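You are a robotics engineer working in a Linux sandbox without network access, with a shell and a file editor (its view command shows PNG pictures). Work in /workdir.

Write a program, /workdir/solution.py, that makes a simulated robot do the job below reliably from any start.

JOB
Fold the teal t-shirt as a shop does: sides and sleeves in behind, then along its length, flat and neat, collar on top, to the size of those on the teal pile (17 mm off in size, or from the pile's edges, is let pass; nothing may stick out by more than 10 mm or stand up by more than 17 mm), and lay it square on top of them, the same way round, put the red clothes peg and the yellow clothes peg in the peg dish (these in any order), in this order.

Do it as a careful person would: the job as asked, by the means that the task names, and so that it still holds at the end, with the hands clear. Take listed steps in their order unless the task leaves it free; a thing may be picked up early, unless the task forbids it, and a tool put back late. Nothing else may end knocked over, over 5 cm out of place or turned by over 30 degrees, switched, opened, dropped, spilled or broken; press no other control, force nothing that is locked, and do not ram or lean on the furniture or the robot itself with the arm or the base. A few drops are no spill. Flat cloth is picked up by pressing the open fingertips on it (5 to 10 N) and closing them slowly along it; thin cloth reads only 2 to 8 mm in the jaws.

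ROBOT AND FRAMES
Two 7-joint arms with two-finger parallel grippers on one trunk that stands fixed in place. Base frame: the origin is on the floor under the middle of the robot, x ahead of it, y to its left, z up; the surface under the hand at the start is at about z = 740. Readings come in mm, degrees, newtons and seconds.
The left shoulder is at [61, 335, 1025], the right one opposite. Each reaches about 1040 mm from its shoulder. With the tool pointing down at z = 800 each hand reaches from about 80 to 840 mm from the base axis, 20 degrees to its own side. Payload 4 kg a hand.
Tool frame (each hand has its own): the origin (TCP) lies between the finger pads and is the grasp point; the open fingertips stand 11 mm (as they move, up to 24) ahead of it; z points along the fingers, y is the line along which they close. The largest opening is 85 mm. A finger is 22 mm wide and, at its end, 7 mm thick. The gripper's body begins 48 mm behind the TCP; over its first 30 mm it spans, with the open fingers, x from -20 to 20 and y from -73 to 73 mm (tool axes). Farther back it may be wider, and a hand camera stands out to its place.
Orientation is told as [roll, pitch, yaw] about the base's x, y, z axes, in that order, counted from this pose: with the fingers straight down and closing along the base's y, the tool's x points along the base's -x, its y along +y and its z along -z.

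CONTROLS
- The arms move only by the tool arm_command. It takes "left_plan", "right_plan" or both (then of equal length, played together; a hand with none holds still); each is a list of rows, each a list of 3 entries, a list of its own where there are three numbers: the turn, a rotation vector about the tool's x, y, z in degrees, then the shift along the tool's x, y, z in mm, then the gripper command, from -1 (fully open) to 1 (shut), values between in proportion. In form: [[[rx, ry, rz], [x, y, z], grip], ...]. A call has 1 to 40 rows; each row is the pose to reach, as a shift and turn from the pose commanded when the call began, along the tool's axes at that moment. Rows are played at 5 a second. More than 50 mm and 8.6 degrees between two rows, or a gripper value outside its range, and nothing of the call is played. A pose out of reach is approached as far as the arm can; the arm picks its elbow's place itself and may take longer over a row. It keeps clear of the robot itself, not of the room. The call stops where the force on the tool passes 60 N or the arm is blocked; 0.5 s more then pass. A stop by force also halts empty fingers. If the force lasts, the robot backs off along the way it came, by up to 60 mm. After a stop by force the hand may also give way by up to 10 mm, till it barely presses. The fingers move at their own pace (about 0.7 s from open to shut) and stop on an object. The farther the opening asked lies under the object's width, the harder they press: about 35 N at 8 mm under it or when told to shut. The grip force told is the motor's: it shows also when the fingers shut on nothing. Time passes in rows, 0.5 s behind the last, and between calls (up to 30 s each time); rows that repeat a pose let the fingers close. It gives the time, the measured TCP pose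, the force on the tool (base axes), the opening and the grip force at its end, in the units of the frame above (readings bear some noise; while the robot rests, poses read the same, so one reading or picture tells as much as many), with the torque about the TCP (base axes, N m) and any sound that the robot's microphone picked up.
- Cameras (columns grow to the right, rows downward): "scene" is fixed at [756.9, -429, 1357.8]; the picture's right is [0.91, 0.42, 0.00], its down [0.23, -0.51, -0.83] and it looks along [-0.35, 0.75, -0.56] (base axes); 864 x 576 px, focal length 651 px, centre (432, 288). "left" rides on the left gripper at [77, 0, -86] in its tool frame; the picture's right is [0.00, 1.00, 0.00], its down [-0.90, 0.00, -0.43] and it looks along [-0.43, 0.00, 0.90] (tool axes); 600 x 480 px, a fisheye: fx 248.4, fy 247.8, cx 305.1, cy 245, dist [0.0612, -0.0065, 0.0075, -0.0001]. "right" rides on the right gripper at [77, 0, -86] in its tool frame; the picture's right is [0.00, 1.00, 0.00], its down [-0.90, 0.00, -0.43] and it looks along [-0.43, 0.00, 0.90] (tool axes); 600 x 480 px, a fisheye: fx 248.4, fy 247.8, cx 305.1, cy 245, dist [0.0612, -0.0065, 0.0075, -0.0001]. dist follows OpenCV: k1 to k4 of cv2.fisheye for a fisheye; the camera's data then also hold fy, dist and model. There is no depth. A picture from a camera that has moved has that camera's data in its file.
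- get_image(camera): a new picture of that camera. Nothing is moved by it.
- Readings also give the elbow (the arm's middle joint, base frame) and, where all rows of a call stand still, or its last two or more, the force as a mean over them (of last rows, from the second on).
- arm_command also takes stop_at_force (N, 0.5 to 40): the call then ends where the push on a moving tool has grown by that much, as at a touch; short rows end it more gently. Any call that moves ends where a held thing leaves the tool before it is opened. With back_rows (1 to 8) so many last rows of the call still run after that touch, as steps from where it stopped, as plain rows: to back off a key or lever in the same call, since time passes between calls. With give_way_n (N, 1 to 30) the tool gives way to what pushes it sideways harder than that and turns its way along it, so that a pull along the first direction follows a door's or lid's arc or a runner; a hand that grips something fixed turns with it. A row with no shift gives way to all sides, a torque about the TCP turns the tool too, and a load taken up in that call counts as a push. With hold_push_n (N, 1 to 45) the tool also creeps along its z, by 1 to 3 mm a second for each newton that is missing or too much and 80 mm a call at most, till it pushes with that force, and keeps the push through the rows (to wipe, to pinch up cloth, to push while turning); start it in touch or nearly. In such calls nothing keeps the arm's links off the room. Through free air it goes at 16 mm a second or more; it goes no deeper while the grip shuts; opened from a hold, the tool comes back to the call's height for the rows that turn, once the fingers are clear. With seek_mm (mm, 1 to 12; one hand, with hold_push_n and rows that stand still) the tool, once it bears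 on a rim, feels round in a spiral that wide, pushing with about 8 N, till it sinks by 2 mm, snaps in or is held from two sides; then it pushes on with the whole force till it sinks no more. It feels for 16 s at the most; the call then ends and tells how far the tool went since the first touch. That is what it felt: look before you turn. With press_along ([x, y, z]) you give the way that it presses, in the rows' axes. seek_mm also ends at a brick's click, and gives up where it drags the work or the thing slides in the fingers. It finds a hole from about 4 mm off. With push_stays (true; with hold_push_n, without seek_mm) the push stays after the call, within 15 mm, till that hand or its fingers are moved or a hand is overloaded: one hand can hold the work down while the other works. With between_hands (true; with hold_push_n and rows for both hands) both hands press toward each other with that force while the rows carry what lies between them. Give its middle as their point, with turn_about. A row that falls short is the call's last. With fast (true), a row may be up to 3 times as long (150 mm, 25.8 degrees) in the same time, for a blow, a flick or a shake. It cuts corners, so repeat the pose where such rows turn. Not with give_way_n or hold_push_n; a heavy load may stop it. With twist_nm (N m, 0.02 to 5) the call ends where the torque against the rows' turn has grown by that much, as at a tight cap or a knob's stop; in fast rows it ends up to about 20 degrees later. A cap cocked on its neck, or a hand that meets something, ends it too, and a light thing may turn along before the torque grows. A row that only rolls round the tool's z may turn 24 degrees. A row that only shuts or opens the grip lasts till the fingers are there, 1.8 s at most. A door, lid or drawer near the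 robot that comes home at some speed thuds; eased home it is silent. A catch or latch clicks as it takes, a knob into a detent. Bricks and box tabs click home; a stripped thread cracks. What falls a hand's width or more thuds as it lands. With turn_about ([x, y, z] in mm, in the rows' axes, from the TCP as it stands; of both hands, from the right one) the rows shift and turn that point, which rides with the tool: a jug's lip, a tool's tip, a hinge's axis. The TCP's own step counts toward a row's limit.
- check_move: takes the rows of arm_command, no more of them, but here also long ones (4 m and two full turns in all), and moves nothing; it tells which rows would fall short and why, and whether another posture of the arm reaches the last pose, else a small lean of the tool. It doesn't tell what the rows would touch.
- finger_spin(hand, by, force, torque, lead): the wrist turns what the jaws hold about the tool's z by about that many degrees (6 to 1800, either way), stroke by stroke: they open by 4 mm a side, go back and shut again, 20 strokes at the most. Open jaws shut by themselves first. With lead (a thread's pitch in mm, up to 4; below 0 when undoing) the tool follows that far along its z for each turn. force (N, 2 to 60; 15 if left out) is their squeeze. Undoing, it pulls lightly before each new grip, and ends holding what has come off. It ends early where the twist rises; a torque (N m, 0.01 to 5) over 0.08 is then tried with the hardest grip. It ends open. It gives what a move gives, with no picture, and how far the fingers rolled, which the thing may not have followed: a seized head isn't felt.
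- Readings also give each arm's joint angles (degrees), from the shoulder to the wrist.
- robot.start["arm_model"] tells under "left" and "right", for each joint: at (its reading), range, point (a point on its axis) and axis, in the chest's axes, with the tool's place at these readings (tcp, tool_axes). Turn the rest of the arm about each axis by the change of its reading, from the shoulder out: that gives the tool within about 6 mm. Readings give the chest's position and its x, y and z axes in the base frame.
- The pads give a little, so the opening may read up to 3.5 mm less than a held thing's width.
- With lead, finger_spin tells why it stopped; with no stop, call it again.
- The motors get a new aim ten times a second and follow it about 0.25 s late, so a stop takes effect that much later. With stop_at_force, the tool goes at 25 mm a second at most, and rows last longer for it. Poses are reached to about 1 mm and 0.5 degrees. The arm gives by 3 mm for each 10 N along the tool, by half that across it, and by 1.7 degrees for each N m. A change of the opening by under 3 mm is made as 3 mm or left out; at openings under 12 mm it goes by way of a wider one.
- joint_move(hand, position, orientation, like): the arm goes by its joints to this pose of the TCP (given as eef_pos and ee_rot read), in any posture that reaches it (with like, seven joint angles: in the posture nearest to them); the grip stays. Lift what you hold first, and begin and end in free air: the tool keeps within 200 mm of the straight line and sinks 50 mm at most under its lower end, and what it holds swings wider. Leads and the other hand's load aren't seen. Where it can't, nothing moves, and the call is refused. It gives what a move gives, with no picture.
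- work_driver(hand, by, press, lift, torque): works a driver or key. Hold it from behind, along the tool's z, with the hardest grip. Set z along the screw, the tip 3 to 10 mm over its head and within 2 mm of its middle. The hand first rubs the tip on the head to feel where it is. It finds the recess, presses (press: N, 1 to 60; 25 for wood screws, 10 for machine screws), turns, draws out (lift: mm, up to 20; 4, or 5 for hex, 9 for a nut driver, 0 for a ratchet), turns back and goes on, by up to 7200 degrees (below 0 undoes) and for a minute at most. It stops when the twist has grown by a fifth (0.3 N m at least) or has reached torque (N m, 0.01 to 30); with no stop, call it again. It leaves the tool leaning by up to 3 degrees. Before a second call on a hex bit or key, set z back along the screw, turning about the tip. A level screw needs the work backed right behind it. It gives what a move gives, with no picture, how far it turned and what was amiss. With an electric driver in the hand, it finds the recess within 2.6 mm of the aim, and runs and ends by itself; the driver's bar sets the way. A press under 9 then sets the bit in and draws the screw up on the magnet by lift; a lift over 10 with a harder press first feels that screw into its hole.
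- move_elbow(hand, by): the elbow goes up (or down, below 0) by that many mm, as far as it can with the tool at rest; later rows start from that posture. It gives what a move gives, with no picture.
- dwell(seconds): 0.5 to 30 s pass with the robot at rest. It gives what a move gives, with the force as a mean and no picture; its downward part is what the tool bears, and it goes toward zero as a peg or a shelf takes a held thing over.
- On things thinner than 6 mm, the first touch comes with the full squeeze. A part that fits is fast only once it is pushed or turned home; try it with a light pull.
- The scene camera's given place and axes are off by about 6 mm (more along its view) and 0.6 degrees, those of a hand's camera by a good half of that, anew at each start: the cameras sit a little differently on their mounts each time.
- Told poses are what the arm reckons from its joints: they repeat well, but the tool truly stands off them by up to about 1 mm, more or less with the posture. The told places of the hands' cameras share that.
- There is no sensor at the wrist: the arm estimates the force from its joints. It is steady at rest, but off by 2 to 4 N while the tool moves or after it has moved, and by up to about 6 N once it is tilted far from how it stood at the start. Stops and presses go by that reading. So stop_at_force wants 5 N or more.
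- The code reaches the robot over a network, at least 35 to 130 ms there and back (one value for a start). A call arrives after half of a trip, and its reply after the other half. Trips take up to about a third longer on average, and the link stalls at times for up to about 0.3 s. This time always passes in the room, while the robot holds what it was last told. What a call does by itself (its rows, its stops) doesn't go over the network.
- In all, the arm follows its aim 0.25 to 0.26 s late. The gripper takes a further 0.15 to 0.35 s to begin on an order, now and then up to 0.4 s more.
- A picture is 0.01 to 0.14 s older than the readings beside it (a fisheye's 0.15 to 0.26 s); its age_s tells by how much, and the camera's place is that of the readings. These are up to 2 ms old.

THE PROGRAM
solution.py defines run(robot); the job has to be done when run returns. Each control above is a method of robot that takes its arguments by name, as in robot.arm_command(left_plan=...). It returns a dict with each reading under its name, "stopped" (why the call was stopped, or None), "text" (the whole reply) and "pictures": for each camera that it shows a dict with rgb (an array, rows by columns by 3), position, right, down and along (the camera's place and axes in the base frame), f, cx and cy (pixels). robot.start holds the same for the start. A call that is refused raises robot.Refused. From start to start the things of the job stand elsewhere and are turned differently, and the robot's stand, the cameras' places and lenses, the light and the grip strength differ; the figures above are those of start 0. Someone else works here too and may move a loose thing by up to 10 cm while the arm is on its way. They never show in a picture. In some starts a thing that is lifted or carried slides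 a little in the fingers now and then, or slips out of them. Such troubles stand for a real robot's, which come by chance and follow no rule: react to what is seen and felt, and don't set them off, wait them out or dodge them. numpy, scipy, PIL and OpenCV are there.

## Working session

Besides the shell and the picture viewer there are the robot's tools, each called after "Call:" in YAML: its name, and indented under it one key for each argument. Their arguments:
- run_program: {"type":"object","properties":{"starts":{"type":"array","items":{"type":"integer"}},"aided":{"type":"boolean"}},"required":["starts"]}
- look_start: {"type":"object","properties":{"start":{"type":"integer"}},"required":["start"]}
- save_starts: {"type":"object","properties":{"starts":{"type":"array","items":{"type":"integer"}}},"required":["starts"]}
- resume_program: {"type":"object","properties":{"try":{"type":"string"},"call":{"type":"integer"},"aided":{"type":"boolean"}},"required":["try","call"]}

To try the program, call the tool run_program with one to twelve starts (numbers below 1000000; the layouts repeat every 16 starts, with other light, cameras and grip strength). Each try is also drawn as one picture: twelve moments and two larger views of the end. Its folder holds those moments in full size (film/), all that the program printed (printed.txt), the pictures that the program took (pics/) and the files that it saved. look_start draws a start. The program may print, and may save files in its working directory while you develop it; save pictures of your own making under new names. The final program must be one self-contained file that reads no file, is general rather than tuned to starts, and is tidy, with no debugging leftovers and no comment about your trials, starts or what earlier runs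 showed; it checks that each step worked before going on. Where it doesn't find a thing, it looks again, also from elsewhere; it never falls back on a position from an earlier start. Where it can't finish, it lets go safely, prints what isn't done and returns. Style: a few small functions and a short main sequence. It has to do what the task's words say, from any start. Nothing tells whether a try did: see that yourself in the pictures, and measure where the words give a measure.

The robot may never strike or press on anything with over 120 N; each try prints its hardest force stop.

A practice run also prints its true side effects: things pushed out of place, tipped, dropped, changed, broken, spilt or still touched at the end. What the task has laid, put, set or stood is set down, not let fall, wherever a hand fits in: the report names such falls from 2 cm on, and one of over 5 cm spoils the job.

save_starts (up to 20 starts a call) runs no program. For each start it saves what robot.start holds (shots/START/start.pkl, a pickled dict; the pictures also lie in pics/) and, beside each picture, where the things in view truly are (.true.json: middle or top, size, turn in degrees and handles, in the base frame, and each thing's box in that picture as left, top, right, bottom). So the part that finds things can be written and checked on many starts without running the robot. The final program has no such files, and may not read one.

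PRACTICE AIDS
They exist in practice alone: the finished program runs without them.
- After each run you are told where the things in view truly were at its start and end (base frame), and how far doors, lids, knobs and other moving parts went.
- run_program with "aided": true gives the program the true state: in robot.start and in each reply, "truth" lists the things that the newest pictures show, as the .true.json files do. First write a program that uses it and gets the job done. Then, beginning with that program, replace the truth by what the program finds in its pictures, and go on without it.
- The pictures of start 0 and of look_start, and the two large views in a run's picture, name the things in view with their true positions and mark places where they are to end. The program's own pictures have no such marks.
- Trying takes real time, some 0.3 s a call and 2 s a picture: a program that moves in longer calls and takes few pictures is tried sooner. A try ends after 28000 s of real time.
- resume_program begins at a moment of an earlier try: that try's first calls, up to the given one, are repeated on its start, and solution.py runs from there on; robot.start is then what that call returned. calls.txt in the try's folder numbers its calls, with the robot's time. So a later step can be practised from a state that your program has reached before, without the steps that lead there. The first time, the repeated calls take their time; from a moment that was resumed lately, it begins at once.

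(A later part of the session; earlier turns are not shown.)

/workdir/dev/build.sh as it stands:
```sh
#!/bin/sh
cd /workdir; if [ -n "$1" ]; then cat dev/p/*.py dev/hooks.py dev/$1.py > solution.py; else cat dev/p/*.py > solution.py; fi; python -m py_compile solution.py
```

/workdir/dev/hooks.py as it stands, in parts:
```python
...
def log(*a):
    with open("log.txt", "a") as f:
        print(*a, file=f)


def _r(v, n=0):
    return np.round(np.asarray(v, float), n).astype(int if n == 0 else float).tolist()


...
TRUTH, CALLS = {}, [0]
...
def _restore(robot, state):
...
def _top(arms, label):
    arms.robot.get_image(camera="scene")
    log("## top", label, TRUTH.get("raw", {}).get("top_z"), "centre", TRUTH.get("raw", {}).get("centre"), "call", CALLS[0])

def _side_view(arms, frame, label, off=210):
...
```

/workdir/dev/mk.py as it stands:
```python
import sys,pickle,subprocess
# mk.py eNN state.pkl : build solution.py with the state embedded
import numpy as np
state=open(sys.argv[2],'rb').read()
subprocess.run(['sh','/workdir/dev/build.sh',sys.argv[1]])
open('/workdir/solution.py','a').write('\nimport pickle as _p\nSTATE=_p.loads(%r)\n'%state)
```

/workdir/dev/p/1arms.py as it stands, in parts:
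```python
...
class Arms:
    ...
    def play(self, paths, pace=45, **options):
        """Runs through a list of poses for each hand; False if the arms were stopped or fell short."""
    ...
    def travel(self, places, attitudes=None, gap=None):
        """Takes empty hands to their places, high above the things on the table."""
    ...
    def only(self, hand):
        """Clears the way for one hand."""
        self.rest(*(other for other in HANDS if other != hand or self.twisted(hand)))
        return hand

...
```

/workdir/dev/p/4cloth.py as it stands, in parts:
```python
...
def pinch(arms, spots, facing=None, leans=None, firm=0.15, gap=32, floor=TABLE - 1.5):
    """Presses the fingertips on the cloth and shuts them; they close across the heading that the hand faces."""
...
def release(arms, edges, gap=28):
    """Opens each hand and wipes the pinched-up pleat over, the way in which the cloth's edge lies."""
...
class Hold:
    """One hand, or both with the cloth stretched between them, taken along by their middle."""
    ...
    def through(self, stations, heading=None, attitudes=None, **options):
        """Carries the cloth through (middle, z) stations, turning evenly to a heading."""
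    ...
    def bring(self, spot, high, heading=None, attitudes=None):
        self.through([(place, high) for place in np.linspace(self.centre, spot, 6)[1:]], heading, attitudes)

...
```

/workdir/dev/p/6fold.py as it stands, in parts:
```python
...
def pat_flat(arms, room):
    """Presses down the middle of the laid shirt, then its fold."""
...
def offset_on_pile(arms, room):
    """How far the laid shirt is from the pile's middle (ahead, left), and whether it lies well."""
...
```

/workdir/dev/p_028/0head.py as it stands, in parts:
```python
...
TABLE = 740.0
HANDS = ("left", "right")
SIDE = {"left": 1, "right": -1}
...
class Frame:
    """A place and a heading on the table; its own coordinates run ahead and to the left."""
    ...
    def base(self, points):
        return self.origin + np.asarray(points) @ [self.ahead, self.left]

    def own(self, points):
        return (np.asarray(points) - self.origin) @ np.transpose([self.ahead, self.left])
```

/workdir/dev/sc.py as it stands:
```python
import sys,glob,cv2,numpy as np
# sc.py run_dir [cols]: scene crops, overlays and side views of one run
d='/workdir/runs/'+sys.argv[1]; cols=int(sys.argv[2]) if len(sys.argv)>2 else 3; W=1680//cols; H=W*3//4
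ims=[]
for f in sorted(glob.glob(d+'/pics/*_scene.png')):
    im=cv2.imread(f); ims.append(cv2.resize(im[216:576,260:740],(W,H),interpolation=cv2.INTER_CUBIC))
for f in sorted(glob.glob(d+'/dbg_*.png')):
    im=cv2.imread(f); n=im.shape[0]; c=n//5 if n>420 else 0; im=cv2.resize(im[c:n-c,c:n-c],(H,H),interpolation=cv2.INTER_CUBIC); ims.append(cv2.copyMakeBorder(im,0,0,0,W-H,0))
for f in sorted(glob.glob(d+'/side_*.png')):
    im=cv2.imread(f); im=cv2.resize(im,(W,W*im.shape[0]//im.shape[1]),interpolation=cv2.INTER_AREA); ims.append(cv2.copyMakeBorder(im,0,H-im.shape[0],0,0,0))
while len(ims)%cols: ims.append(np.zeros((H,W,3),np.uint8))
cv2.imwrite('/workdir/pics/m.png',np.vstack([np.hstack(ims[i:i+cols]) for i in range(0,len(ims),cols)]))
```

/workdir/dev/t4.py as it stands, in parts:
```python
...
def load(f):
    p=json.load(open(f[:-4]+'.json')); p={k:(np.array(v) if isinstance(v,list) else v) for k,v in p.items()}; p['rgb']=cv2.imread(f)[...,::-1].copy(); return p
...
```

View /workdir/pics/m.png

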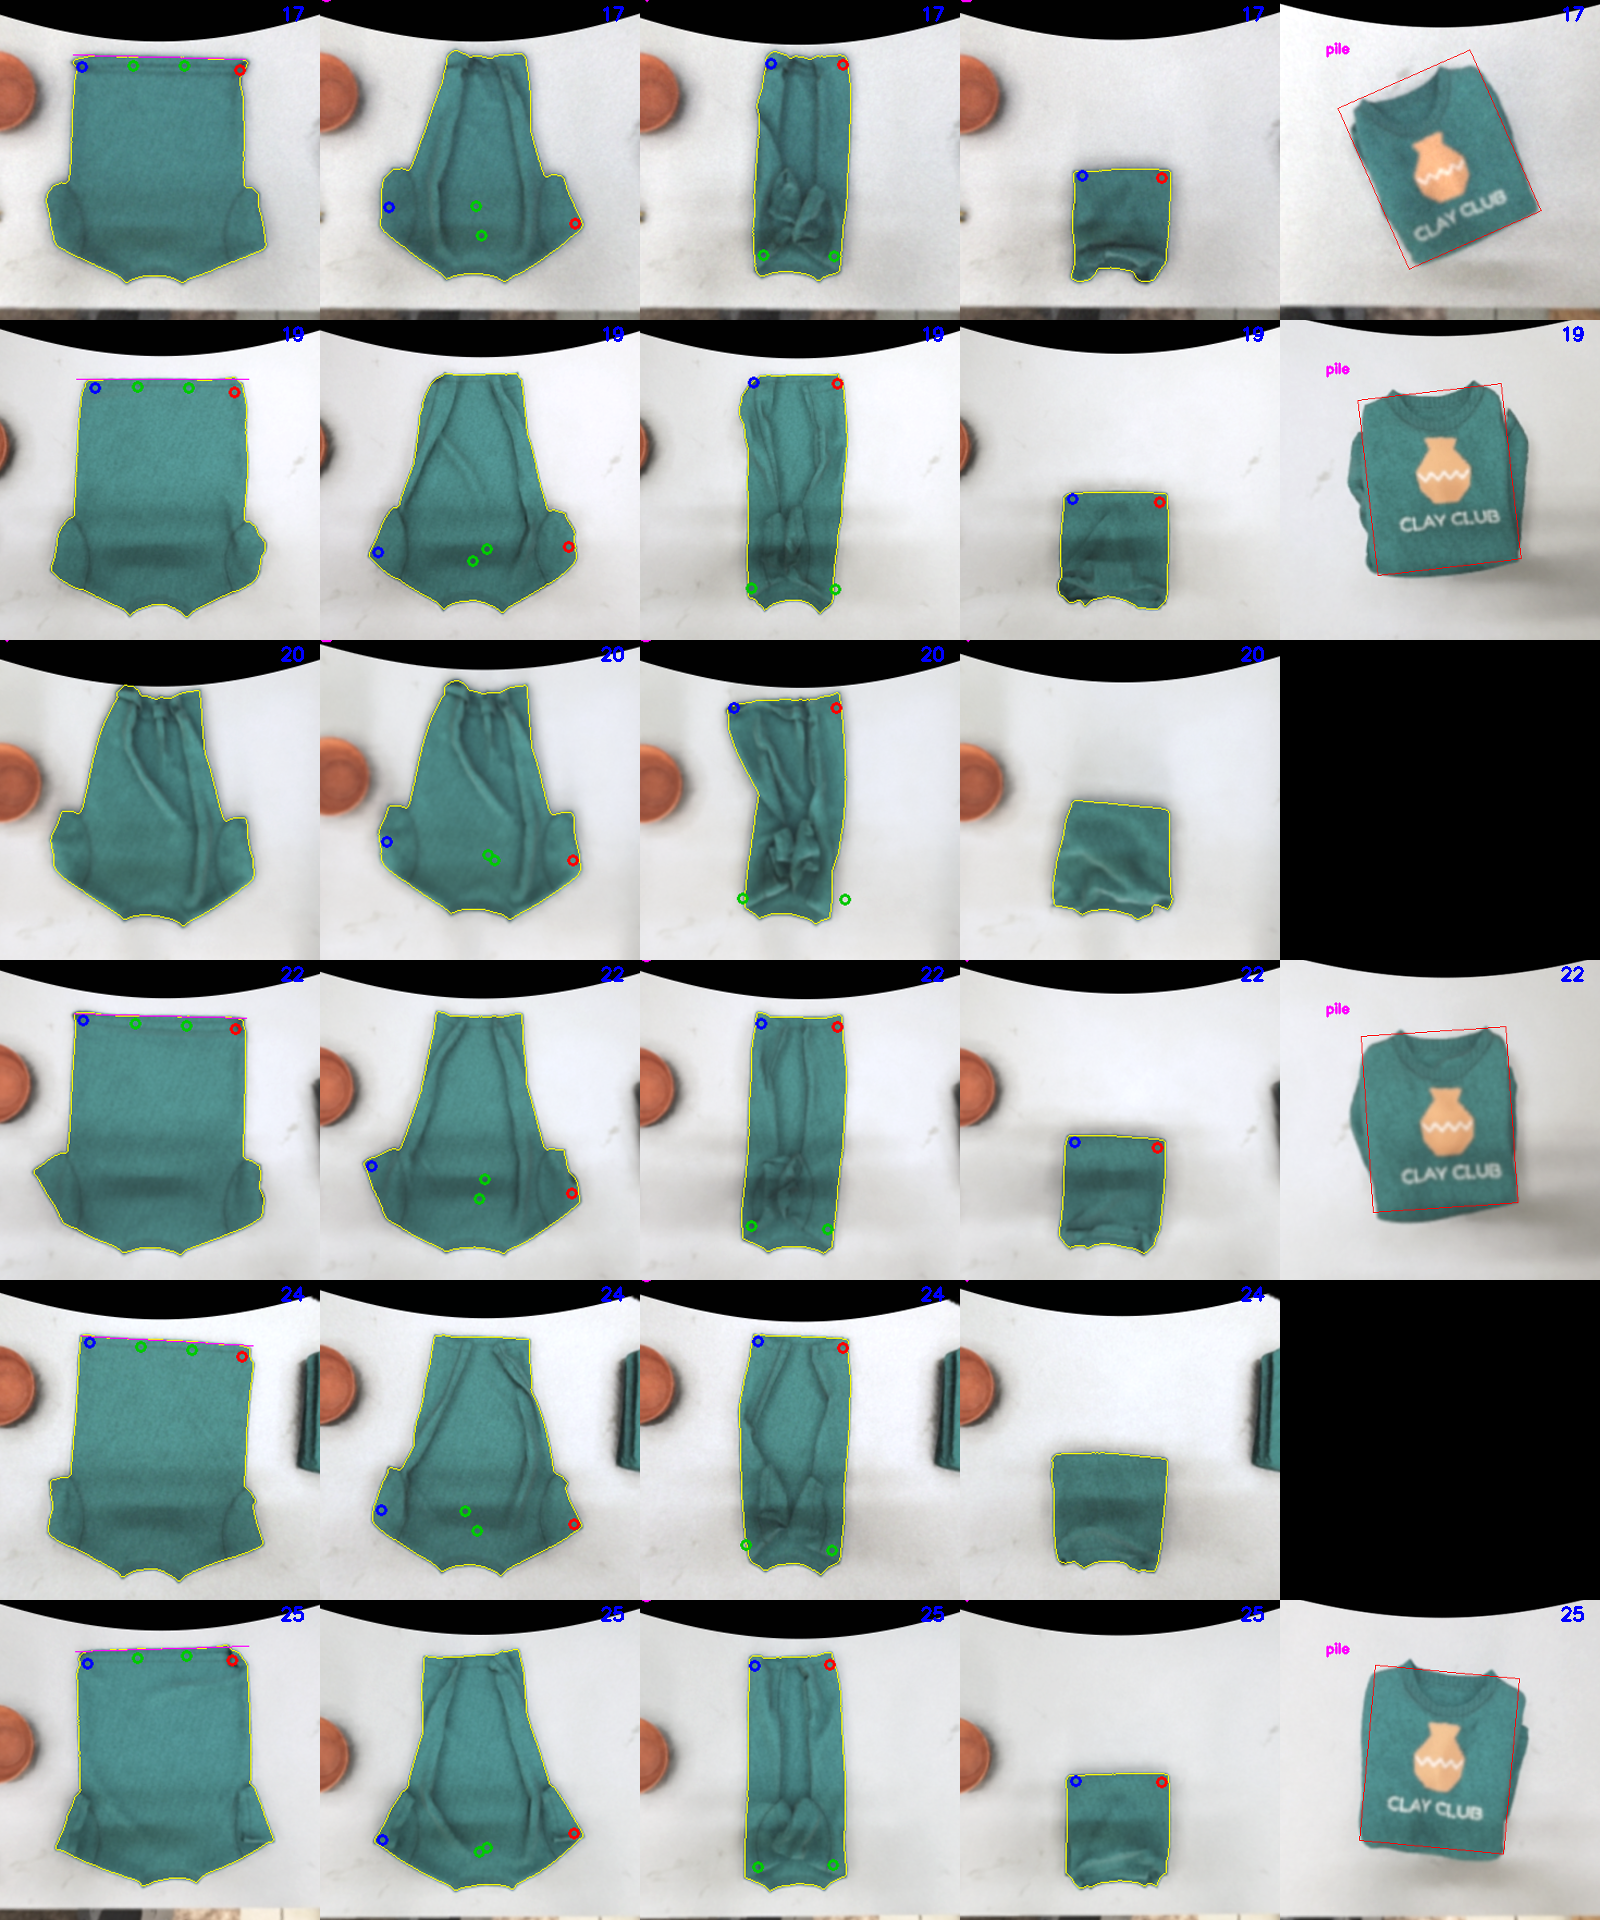

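```bash
cd /workdir; python - <<'E'
import glob,cv2,numpy as np
rows=[]
for k in (26,28,30,31,27,29):
    fs=sorted(glob.glob(f'runs/032_start{k}/dbg_*.png'))
    n=5 if k not in(20,24,31) else 5
    ims=[]
    for f in (fs[-n:] if k!=27 else fs[-8:-3]):
        im=cv2.imread(f); c=im.shape[0]//6 if im.shape[0]>420 else 0
        im=cv2.resize(im[c:im.shape[0]-c,c:im.shape[0]-c],(320,320),interpolation=cv2.INTER_CUBIC); cv2.putText(im,str(k),(280,20),0,0.6,(255,0,0),2); ims.append(im)
    while len(ims)<5: ims.append(np.zeros((320,320,3),np.uint8))
    rows.append(np.hstack(ims))
cv2.imwrite('pics/m.png',np.vstack(rows))
E
ls runs/032_start22 runs/032_start22/film; grep -E "^## " runs/032_start22/log.txt | grep "t=" | cut -c1-80; nproc; which gcc cc g++ clang; ls -la --time-style=full-iso runs/032_start22 | head -8
```

```text
runs/032_start22:
calls.txt
dbg_01.png
dbg_02.png
dbg_03.png
dbg_04.png
dbg_05.png
dbg_06.png
dbg_07.png
dbg_08.png
dbg_09.png
dbg_10.png
dbg_11.png
dbg_12.png
film
film.png
log.txt
pics
printed.txt
solution.py
state_042_spread_shirt.pkl
state_072_lay_by_hem.pkl
state_082_lay_by_hem.pkl
state_092_lay_by_hem.pkl
state_102_lay_by_hem.pkl
state_112_fold_sides.pkl
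state_140_fold_length.pkl
state_152_lay_on_pile.pkl
state_167_put_peg_in_dish.pkl
state_184_put_peg_in_dish.pkl

runs/032_start22/film:
00_0s.png
01_23s.png
02_46s.png
03_67s.png
04_100s.png
05_132s.png
06_173s.png
07_221s.png
08_287s.png
09_348s.png
10_435s.png
11_524s.png
## pick_peg t=40 call 26 00:04
## spread_shirt t=61 call 42 00:04
## take_both_ends t=67 call 45 00:04
## lay_by_tips t=102 call 54 00:09
## take_new_tip t=127 call 62 00:11
## lay_by_tips t=134 call 64 00:11
## lay_by_hem t=157 call 72 00:13
## lay_by_hem t=194 call 82 00:16
## lay_by_hem t=232 call 92 00:18
## lay_by_hem t=274 call 102 00:22
## fold_sides t=312 call 112 00:24
## fold_length t=394 call 140 00:31
## lay_on_pile t=430 call 152 00:34
## pat_flat t=455 call 159 00:38
## put_down t=474 call 165 00:39
## put_peg_in_dish t=477 call 167 00:39
## pick_peg t=477 call 167 00:39
## put_peg_in_dish t=499 call 184 00:39
## pick_peg t=499 call 184 00:39
2
total 3528
drwxr-xr-x  4 agent agent    4096 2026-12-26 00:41:33.240741901 +0000 .
drwxr-xr-x 82 agent agent    4096 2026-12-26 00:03:30.716645628 +0000 ..
-rw-r--r--  1 agent agent    4582 1970-01-01 00:00:00.000000000 +0000 calls.txt
-rw-r--r--  1 agent agent  157982 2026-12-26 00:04:43.012648677 +0000 dbg_01.png
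-rw-r--r--  1 agent agent  164822 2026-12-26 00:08:14.600657601 +0000 dbg_02.png
-rw-r--r--  1 agent agent  164035 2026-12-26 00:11:15.580665235 +0000 dbg_03.png
-rw-r--r--  1 agent agent  166597 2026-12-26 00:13:34.364671088 +0000 dbg_04.pngwhich: no gcc in (/usr/local/sbin:/usr/local/bin:/usr/sbin:/usr/bin:/sbin:/bin)
which: no cc in (/usr/local/sbin:/usr/local/bin:/usr/sbin:/usr/bin:/sbin:/bin)
which: no g++ in (/usr/local/sbin:/usr/local/bin:/usr/sbin:/usr/bin:/sbin:/bin)
which: no clang in (/usr/local/sbin:/usr/local/bin:/usr/sbin:/usr/bin:/sbin:/bin)
```

View /workdir/pics/m.png

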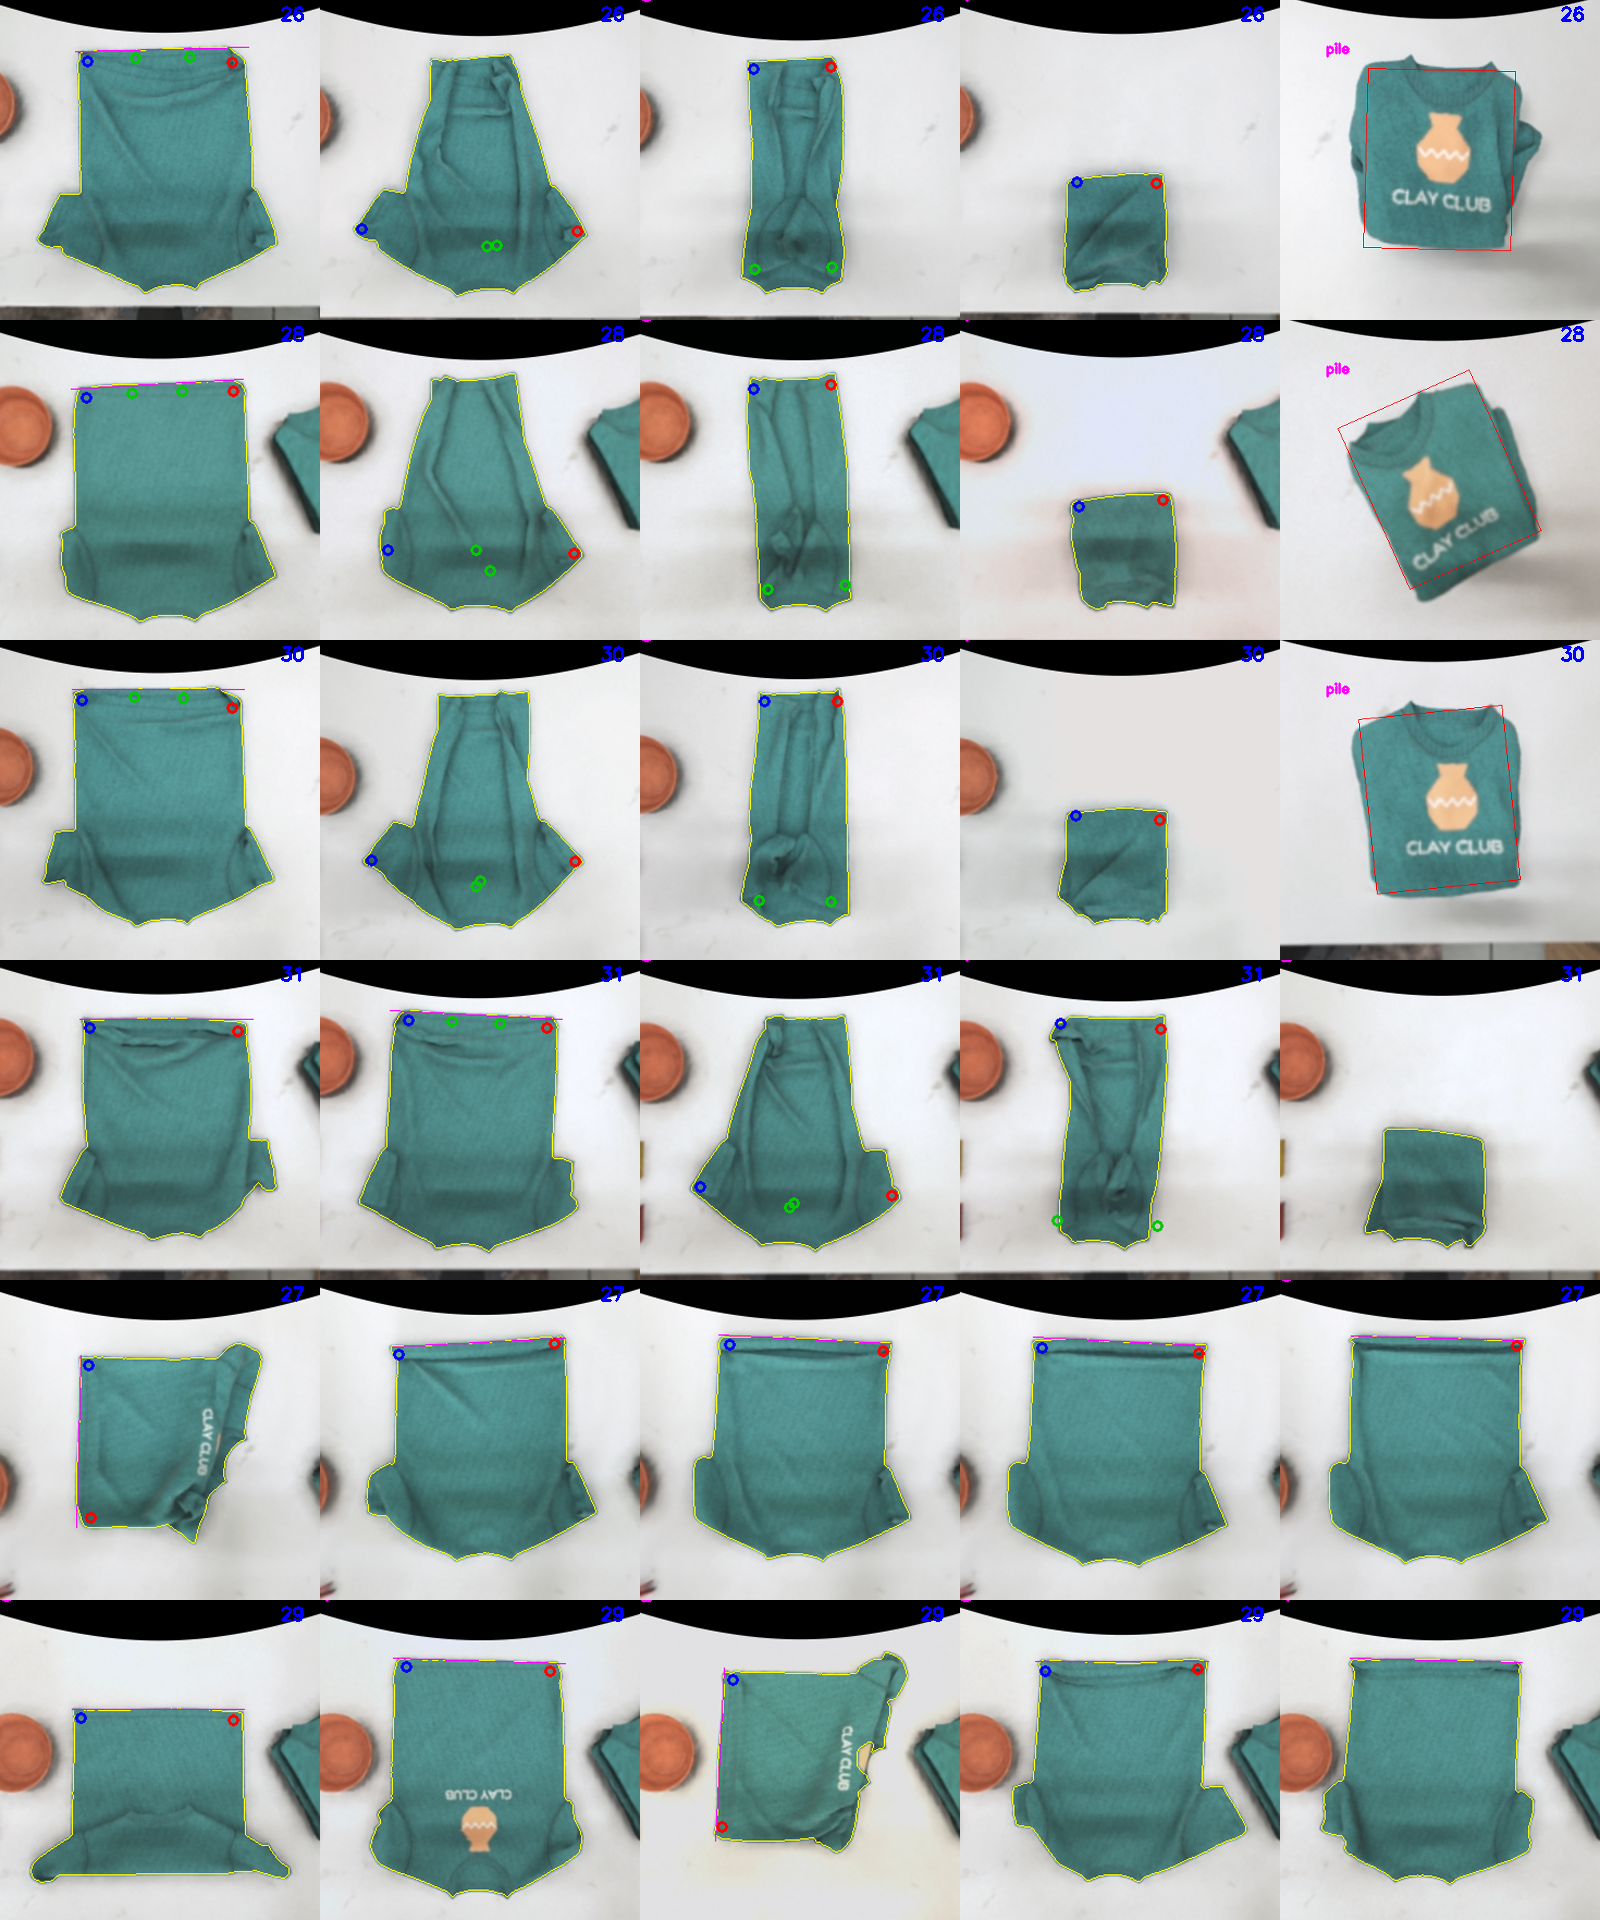

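```bash
cd /workdir; sed -n 148,168p runs/032_start22/calls.txt | cut -c1-120; awk '/## fold_length/,/## put_down/' runs/032_start22/log.txt | cut -c1-170 | head -70; python - <<'E'
import json,glob
f=sorted(glob.glob('/workdir/shots/0/pics/*scene.true.json'))[0]
d=json.load(open(f))
for t in (d if isinstance(d,list) else d.get('things',d)):
    print(json.dumps(t)[:520])
E
```

```text
148 424.3 s get_image
149 427.8 s arm_command
150 427.9 s get_image
151 430.2 s arm_command
152 430.4 s get_image
153 435.2 s arm_command
154 438.2 s arm_command
155 441.6 s arm_command
156 445.4 s arm_command
157 449.7 s arm_command
158 452.9 s arm_command
159 455.1 s arm_command
160 461.6 s arm_command
161 465.5 s arm_command
162 471.3 s arm_command
163 473.6 s arm_command
164 473.8 s get_image
165 474.0 s get_image
166 475.5 s arm_command
167 476.8 s arm_command
168 478.3 s arm_command
## fold_length t=394 call 140 00:31
  399.8 L n19 [745, -33, 850, 117, 19, -37, 32, 0] err 1.2 w 31.5 F [0, 0, 0] j [5, 57, -22, 68, -25, 31, 68] real 5
  399.8 R n19 [740, -174, 850, 238, 21, 33, 32, 0] err 0.7 w 32.5 F [-1, -1, 1] j [-3, 49, -1, 78, -50, 44, 95] real 5
  407.0 L n7 [745, -33, 738, 117, 19, -37, 0, -11] err 6.4 w 4.5 F [-2, 0, 5] j [4, 67, -26, 67, -24, 23, 74] real 81
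  407.0 R n7 [740, -174, 738, 238, 21, 33, 0, -11] err 5.4 w 4.9 F [-1, 2, 8] j [-5, 60, -7, 78, -56, 34, 107] real 81
  411.3 L n16 [374, -17, 768, 78, -13, -36, 0, -11] err 1.7 w 3.8 F [0, -2, 0] j [-5, 53, -41, 112, -19, 22, 97] real 57
  411.3 R n16 [368, -157, 768, 278, -5, 42, 0, -11] err 1.1 w 2.4 F [0, 0, 1] j [-22, 46, -21, 128, -56, 32, 158] real 57
  413.5 L n1 [374, -17, 768, 78, -13, -36, 28, -11] err 1.3 w 28.0 F [0, -1, 0] j [-4, 53, -41, 112, -19, 21, 97] real 23
  413.5 R n1 [368, -157, 768, 278, -5, 42, 28, -11] err 0.8 w 28.3 F [0, 0, 1] j [-22, 46, -21, 128, -56, 32, 158] real 23
  414.9 L n4 [345, -10, 828, 78, -13, -36, 28, -11] err 1.9 w 28.0 F [1, -1, 0] j [-7, 44, -45, 117, -21, 25, 94] real 10
  414.9 R n4 [339, -161, 828, 278, -5, 42, 28, -11] err 0.8 w 28.3 F [0, -1, 1] j [-26, 34, -23, 132, -51, 38, 150] real 10
  419.4 L n19 [440, 480, 1020, 180, 0, 0, 28, -11] err 1.2 w 28.0 F [2, 1, -1] j [-18, 16, 5, 88, -2, 76, 23] real 8
  424.1 R n20 [470, -104, 1100, 180, 0, 0, 85, -11] err 0.6 w 85.0 F [1, 0, 0] j [38, 23, 17, 66, -7, 92, -23] real 5
## dbg 11 call 148
   truth {'own_corners': [[337, -49, 749], [339, -117, 745], [456, -102, 765], [467, -88, 750]], 'neck': [337, -101, 742], 'top_z': 786, 'corners': [[542, -14, 765], [332
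## folds a [-429, -215] edges [[-78, 102], [-83, 99], [-86, 99], [-87, 98], [-87, 97], [-86, 96]]
##   true {'own_corners': [[-420, 46], [-415, -22], [-299, -2], [-288, 12]], 'neck': [-418, -6]} top 786.0
## pack [537.4, -98.8, -3.6, 184.6]
  427.8 R n10 [454, -488, 1130, 180, 0, 0, 85, -11] err 1.8 w 85.0 F [0, 0, 1] j [-1, 17, 30, 70, -9, 95, 29] real 3
  430.2 R n4 [453, -487, 1080, 180, 0, 0, 85, -11] err 0.5 w 85.0 F [1, 1, 1] j [-1, 17, 29, 79, -8, 86, 30] real 2
## lay_on_pile t=430 call 152 00:34
  435.2 L n16 [528, -22, 851, 88, -1, -39, 44, -11] err 1.3 w 44.4 F [-1, -1, 1] j [-2, 46, -32, 93, -26, 36, 93] real 4
  435.2 R n16 [519, -174, 851, 89, 0, 6, 44, -11] err 0.7 w 44.4 F [0, 0, 1] j [38, 36, 38, 98, -33, 56, -77] real 4
  438.2 L n7 [528, -22, 741, 88, -1, -39, 0, -11] err 5.2 w 6.3 F [-1, -1, 10] j [-3, 59, -34, 95, -25, 25, 100] real 28
  438.2 R n7 [519, -174, 741, 89, 0, 6, 0, 4] err 5.7 w 7.7 F [-3, -1, 13] j [34, 46, 30, 101, -42, 44, -71] real 28
  441.6 L n13 [409, -14, 1050, 86, -3, -48, 0, -11] err 1.3 w 5.9 F [1, -3, 0] j [-23, 22, -52, 104, -37, 50, 91] real 36
  441.6 R n13 [399, -166, 1050, 86, 0, 0, 0, 4] err 0.7 w 7.3 F [1, 1, 0] j [66, 11, 49, 92, -9, 80, -109] real 36
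  445.4 L n15 [648, -405, 1061, 94, 21, -60, 0, -11] err 1.2 w 5.9 F [2, -2, -4] j [36, 61, -29, 36, -11, 30, 56] real 41
  445.4 R n15 [659, -557, 1061, 94, 6, -6, 0, 4] err 1.5 w 7.3 F [0, 2, 0] j [-5, 46, 45, 38, -30, 96, -54] real 41
  449.7 L n17 [475, -417, 811, 94, 11, -41, 0, -11] err 4.6 w 5.9 F [0, -2, 3] j [51, 63, -14, 57, -7, 21, 39] real 54
  449.7 R n17 [485, -569, 811, 94, 20, 7, 0, 4] err 1.8 w 7.3 F [-1, 0, 5] j [-21, 35, 30, 111, -58, 44, 5] real 54
  452.9 L n1 [475, -417, 811, 94, 11, -41, 30, -11] err 2.0 w 30.1 F [0, -2, -1] j [51, 63, -13, 57, -7, 21, 39] real 34
  452.9 R n1 [485, -569, 811, 94, 20, 7, 30, 4] err 1.2 w 30.4 F [-1, -1, 1] j [-22, 36, 29, 112, -59, 43, 6] real 34
  455.1 L n4 [445, -420, 871, 94, 11, -41, 30, -11] err 2.0 w 30.1 F [0, -1, -1] j [54, 57, -11, 59, -7, 25, 34] real 15
  455.1 R n4 [455, -571, 871, 94, 20, 7, 30, 4] err 1.5 w 30.4 F [0, 0, 1] j [-20, 27, 34, 112, -49, 49, -1] real 15
## pat_flat t=455 call 159 00:38
  461.6 L n25 [440, 480, 1020, 180, 0, 0, 30, -11] err 0.6 w 30.1 F [0, -1, 1] j [-2, 16, 26, 89, -7, 77, 29] real 7
  465.5 R n16 [579, -486, 889, 184, 0, 0, 30, 4] err 1.7 w 30.4 F [0, 0, 1] j [-4, 38, 23, 80, -15, 65, 33] real 4
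  471.3 R n25 [472, -552, 855, 184, 0, 0, 30, 0] err 0.9 w 30.4 F [1, 0, 0] j [-13, 33, 23, 98, -16, 53, 47] real 44
  473.6 R n7 [454, -488, 1080, 180, 0, 0, 85, 0] err 1.1 w 85.0 F [1, 0, 2] j [-3, 16, 26, 81, -7, 85, 29] real 3
## on pile True print [-6, -10] turn -0.1 a [-125, 113] edges [[-89, 87], [-90, 98], [-94, 110], [-96, 101], [-89, 90]] pile [554, -488, 4, 221, 182]
##   true {'corners': [[97, -84], [89, 85], [-113, 79], [-107, -91]], 'own_corners': [[54, 78], [73, -63], [-2, -10], [-12, 4]], 'neck': [101, -13]} top 838.0
## put_down t=474 call 165 00:39
{"name": "teal t-shirt", "centre": [601.0, -22.0, 766.0], "corners": [[672.0, 68.0, 748.0], [510.0, 52.0, 746.0], [514.0, -72.0, 771.0], [659.0, -142.0, 747.0]], "top_z": 813.0, "own_corners": [[615.0, -34.0, 741.0], [604.0, 31.0, 741.0], [597.0, 73.0, 745.0], [636.0, -114.0, 741.0]], "lies_open": 0.24, "neck": [642.0, 86.0, 741.0], "box": [359, 444, 547, 576]}
{"name": "clothes peg", "centre": [497.0, 387.0, 747.0], "size": [72.0, 17.0, 15.0], "yaw": -79.0, "tilt": 0, "foot_top_z": [740.0, 755.0], "box": [487, 290, 504, 324]}
{"name": "dish", "top": [694.0, 419.0, 747.0], "size": [68.0, 68.0], "yaw": -52.0}
{"name": "clothes peg", "centre": [419.0, 441.0, 747.0], "size": [72.0, 17.0, 15.0], "yaw": 128.0, "tilt": 0, "foot_top_z": [740.0, 755.0], "box": [454, 263, 473, 293]}
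```

```bash
cd /workdir; cat > dev/e22.py <<'E'

VARIANT = "drape"

def lay_on_pile(arms, room, pack, width, aim):
    place, top = Frame(room.pile.frame.base(aim), room.pile.frame.heading), room.pile.top
    spots = {hand: pack.base([-14, SIDE[hand] * (width / 2 - 16)]) for hand in HANDS}
    pinch(arms, spots, dict.fromkeys(HANDS, pack.heading - 90), {"left": -42 * pack.left, "right": 0}, firm=4, gap=44, floor=TABLE + 1)

    def attitudes(frame, tip=0):
        return {"left": np.r_[90 + frame.heading, tip * frame.ahead - 42 * frame.left], "right": np.r_[90 + frame.heading, tip * frame.ahead]}

    def corners(label):
        _top(arms, label)
        log("##   true", {k: [_r([*place.own(p[:2]), p[2] - top]) for p in np.reshape(TRUTH["raw"][k], (-1, 3))] for k in ("own_corners", "neck")})

    hold = Hold(arms)
    hold.through([(pack.base([-back, 0]), TABLE + up) for back, up in ((24, 60), (54, 130), (104, 200), (134, 270), (134, 310))],
                 attitudes=attitudes(pack), pace=35)
    corners("hang")
    hold.bring(place.base([130, 0]), top + 250, place.heading, attitudes(place))
    corners("over")
    hold.through([(place.base([ahead, 0]), top + up) for ahead, up in ((150, 215), (150, 175), (140, 145))], attitudes=attitudes(place), pace=30)
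    corners("down")
    hold.through([(place.base([ahead, 0]), top + up) for ahead, up in ((105, 135), (60, 125), (20, 105))], attitudes=attitudes(place, 10), pace=30)
    corners("mid")
    hold.through([(place.base([ahead, 0]), top + up) for ahead, up in ((-20, 78), (-50, 50), (-68, 26), (-74, 12))], attitudes=attitudes(place, 20), pace=30)
    corners("end")
    release(arms, dict.fromkeys(HANDS, -place.ahead), 30)

def run(robot):
    arms, room, args = _restore(robot, STATE)
    lay_on_pile(arms, room, *args)
    offset_on_pile(arms, room)
    _side_view(arms, room.pile.frame, "1")
    pat_flat(arms, room)
    offset_on_pile(arms, room)
    _side_view(arms, room.pile.frame, "2")
    log("## end", arms.reading["clock"], _time.strftime("%H:%M"))
E
python dev/mk.py e22 runs/032_start22/state_152_lay_on_pile.pkl
```

```text
(no output)
```

Call:
resume_program:
  try: "032_start22"
  call: 152
  aided: true

```text
start 22: the program ran to its end; ended at 507 s after 34 calls; force stops 0; side effects: none; picture: runs/033_start22/film.png
truly, at the start (base frame, mm): teal t-shirt middle [503.0, -181.0, 766.0], its own corners (two of the hem, then the upper outer ends) [[522.0, -179.0, 741.0], [467.0, -141.0, 741.0], [432.0, -118.0, 745.0], [594.0, -219.0, 741.0]], the middle of its top edge [454.0, -77.0, 741.0], 24% lying open; clothes peg middle [417.0, 79.0, 747.0], turned 40.0 degrees; dish top [623.0, 174.0, 747.0], turned -119.0 degrees; clothes peg middle [306.0, 269.0, 747.0], turned -36.0 degrees; peg dish middle [623.0, 174.0, 761.0], turned -119.0 degrees; folded teal t-shirt middle [554.0, -492.0, 792.0], turned -86.0 degrees
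truly, at the end (base frame, mm): teal t-shirt middle [542.0, -486.0, 814.0], its own corners (two of the hem, then the upper outer ends) [[632.0, -415.0, 809.0], [657.0, -545.0, 810.0], [552.0, -495.0, 811.0], [537.0, -484.0, 824.0]], the middle of its top edge [659.0, -489.0, 804.0], 29% lying open; clothes peg middle [411.0, 212.0, 747.0], turned 0.0 degrees; dish top [623.0, 174.0, 747.0], turned -119.0 degrees; clothes peg middle [306.0, 269.0, 747.0], turned -36.0 degrees; folded teal t-shirt middle [554.0, -492.0, 792.0], turned -86.0 degrees; folded teal t-shirt middle [561.0, -483.0, 771.0], turned -85.0 degrees; folded teal t-shirt middle [557.0, -492.0, 750.0], turned -87.0 degrees
```

```bash
cd /workdir; grep -E "^## " runs/033_start22/log.txt | cut -c1-230; python dev/sc.py 033_start22 3
```

```text
## top hang 1082.0 centre [396.0, -87.0, 980.0] call 4
##   true {'own_corners': [[-145, 465, 84], [-157, 366, 73], [-140, 403, 181], [-119, 412, 189]], 'neck': [[-124, 395, 60]]}
## top over 1081.0 centre [679.0, -478.0, 979.0] call 6
##   true {'own_corners': [[109, 48, 80], [110, -52, 69], [113, -8, 177], [130, 5, 188]], 'neck': [[145, -8, 60]]}
## top down 977.0 centre [693.0, -477.0, 875.0] call 8
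##   true {'own_corners': [[134, 54, -23], [134, -56, -36], [126, -9, 71], [143, 3, 83]], 'neck': [[161, -8, -44]]}
## top mid 935.0 centre [613.0, -483.0, 852.0] call 10
##   true {'own_corners': [[124, 58, -9], [130, -55, -23], [50, -7, 39], [52, 3, 55]], 'neck': [[144, -12, -27]]}
## top end 844.0 centre [545.0, -486.0, 815.0] call 12
##   true {'own_corners': [[83, 67, 9], [98, -64, 12], [-3, -6, 12], [-15, 4, 25]], 'neck': [[106, -9, 7]]}
## on pile True print [-5, -5] turn 1.1 a [-113, 117] edges [[-88, 91], [-86, 95], [-91, 100], [-96, 101], [-96, 95]] pile [554, -488, 4, 221, 182]
##   true {'corners': [[90, -96], [100, 81], [-106, 83], [-103, -89]], 'own_corners': [[83, 68], [99, -64], [-2, -6], [-14, 4]], 'neck': [105, -7]} top 836.0
## side 1 836.0 centre [543.0, -486.0, 815.0] call 22
## pat_flat t=479 call 23 01:24
## on pile True print [-8, -5] turn -2.0 a [-116, 117] edges [[-88, 91], [-87, 96], [-91, 101], [-95, 102], [-96, 95]] pile [554, -488, 4, 221, 182]
##   true {'corners': [[90, -97], [81, 100], [-109, 84], [-105, -90]], 'own_corners': [[83, 68], [99, -64], [-2, -7], [-16, 5]], 'neck': [105, -8]} top 837.0
## side 2 837.0 centre [542.0, -486.0, 814.0] call 33
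## end 506.5 01:24
```

View /workdir/pics/m.png

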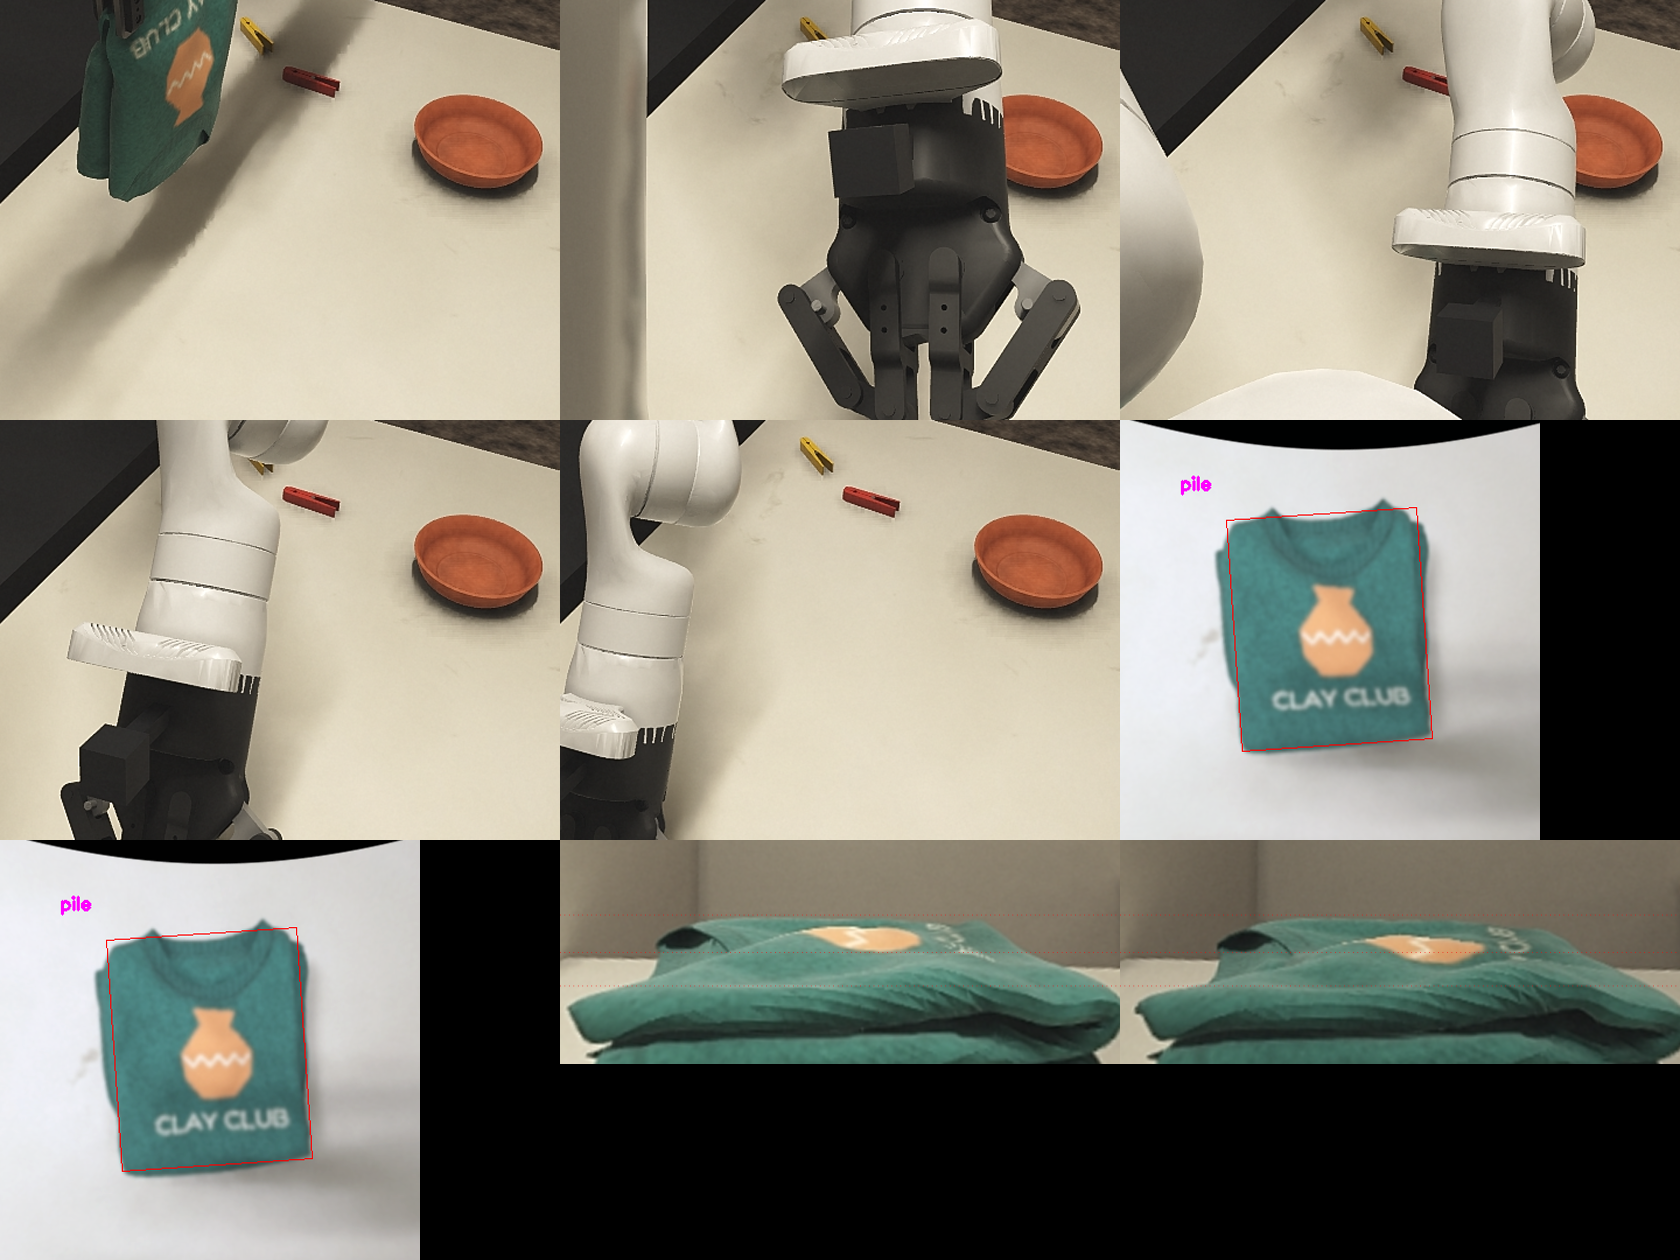

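```bash
cd /workdir; awk '/## top hang/,/## on pile/' runs/033_start22/log.txt | grep -v "##" | cut -c1-140; cat > dev/e23.py <<'E'

def lay_on_pile(arms, room, pack, width, aim, floor=TABLE):
    place, top = Frame(room.pile.frame.base(aim), room.pile.frame.heading), room.pile.top
    spots = {hand: pack.base([-14, SIDE[hand] * (width / 2 - 16)]) for hand in HANDS}
    pinch(arms, spots, dict.fromkeys(HANDS, pack.heading - 90 if floor == TABLE else pack.heading + 90), {"left": -42 * place.left, "right": 0}, firm=4, gap=44, floor=floor + 1)

    def attitudes(frame, tip=0):
        return {"left": np.r_[90 + frame.heading, tip * frame.ahead - 42 * frame.left], "right": np.r_[90 + frame.heading, tip * frame.ahead]}

    hold = Hold(arms)
    hold.through([(pack.base([-back, 0]), floor + up) for back, up in ((24, 60), (54, 130), (104, 200), (134, 270), (134, 310))],
                 attitudes=attitudes(pack), pace=35)
    hold.bring(place.base([130, 0]), top + 250, place.heading, attitudes(place))
    drape(arms, hold, place, top, attitudes)

def drape(arms, hold, place, top, attitudes):
    stations = ((150, 215), (150, 175), (140, 145), (105, 135), (60, 125), (20, 105), (-20, 78), (-50, 50), (-68, 26), (-74, 12))
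    hold.through([(place.base([ahead, 0]), top + up) for ahead, up in stations], attitudes=attitudes(place, 20), pace=30)
    release(arms, dict.fromkeys(HANDS, -place.ahead), 30)

def relay(arms, room):
    place, top = room.pile.frame, room.pile.top
    def attitudes(frame, tip=0):
        return {"left": np.r_[90 + frame.heading, tip * frame.ahead - 42 * frame.left], "right": np.r_[90 + frame.heading, tip * frame.ahead]}
    spots = {hand: place.base([-113 + 20, SIDE[hand] * 74]) for hand in HANDS}
    pinch(arms, spots, dict.fromkeys(HANDS, place.heading - 90), {"left": -42 * place.left, "right": 0}, firm=4, gap=44, floor=top + 2)
    hold = Hold(arms)
    hold.through([(place.base([a, 0]), top + up) for a, up in ((-80, 60), (-50, 130), (0, 200), (60, 250), (130, 250))], attitudes=attitudes(place), pace=35)
    drape(arms, hold, place, top, attitudes)

def nudge(arms, room, side, ahead, to):
    frame, top = room.pile.frame, room.pile.top
    attitude = np.r_[270 + frame.heading, 0, 0]
    arms.travel({arms.only("right"): np.r_[frame.base([ahead, side * 135]), top + 80]}, {"right": attitude}, 50)
    arms.play({"right": [np.r_[frame.base([ahead, side * b]), top + up, attitude, 50, 0] for b, up in ((135, 30), (135, 3), (115, 3), (to + 11, 3), (to + 11, 3), (135, 3), (135, 80))]})

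def run(robot):
    arms, room, args = _restore(robot, STATE)
    lay_on_pile(arms, room, *args)
    offset_on_pile(arms, room)
    nudge(arms, room, 1, 45, 82)
    nudge(arms, room, -1, 55, 84)
    offset_on_pile(arms, room)
    relay(arms, room)
    offset_on_pile(arms, room)
    log("## end", arms.reading["clock"], _time.strftime("%H:%M"))
E
python dev/mk.py e23 runs/032_start22/state_152_lay_on_pile.pkl
```

```text
  446.0 L n15 [678, -403, 1049, 94, 27, -60, 0, -11] err 1.7 w 5.9 F [-1, -2, -3] j [37, 61, -22, 37, -19, 24, 63] real 22
  446.0 R n15 [688, -555, 1049, 94, 12, 0, 0, 4] err 1.3 w 7.3 F [0, 2, 1] j [-9, 46, 42, 38, -36, 93, -53] real 22
  448.1 L n6 [688, -402, 944, 94, 21, -60, 0, -11] err 1.1 w 5.9 F [1, -2, -3] j [34, 71, -30, 34, -21, 25, 71] real 10
  448.1 R n6 [698, -555, 944, 94, 6, 0, 0, 4] err 1.3 w 7.3 F [0, 2, 2] j [-7, 54, 43, 42, -37, 87, -52] real 10
  450.4 L n6 [568, -411, 904, 94, 13, -47, 0, -11] err 1.2 w 5.9 F [0, -1, -1] j [43, 63, -16, 45, -16, 30, 52] real 13
  450.4 R n6 [579, -563, 904, 94, 10, 1, 0, 4] err 1.4 w 7.3 F [0, 0, 1] j [-1, 39, 44, 84, -37, 63, -33] real 13
  452.8 L n7 [475, -417, 811, 94, 11, -41, 0, -11] err 4.6 w 5.9 F [1, -1, 3] j [52, 62, -10, 57, -15, 21, 44] real 15
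  452.8 R n7 [485, -569, 811, 94, 20, 7, 0, 4] err 1.3 w 7.7 F [2, 0, 4] j [-22, 35, 29, 112, -58, 43, 5] real 15
  456.0 L n1 [475, -417, 811, 94, 11, -41, 30, -11] err 1.8 w 30.1 F [0, 0, -1] j [52, 63, -10, 57, -15, 22, 44] real 18
  456.0 R n1 [485, -569, 811, 94, 20, 7, 30, 4] err 0.9 w 30.4 F [0, 0, 2] j [-22, 36, 29, 111, -58, 43, 5] real 18
  458.2 L n4 [445, -420, 871, 94, 11, -41, 30, -11] err 1.4 w 30.1 F [-1, -1, -2] j [56, 56, -7, 59, -14, 25, 39] real 7
  458.2 R n4 [455, -571, 871, 94, 20, 7, 30, 4] err 0.9 w 30.4 F [0, 0, 0] j [-21, 27, 34, 112, -49, 49, -2] real 7
  464.0 L n25 [440, 480, 1020, 180, 0, 0, 30, -11] err 1.5 w 30.1 F [-1, -1, 0] j [4, 17, 34, 89, -10, 77, 32] real 3
  467.9 R n16 [454, -488, 1080, 180, 0, 0, 85, 4] err 0.8 w 84.7 F [2, 0, 0] j [-4, 15, 25, 82, -6, 85, 28] real 2
```

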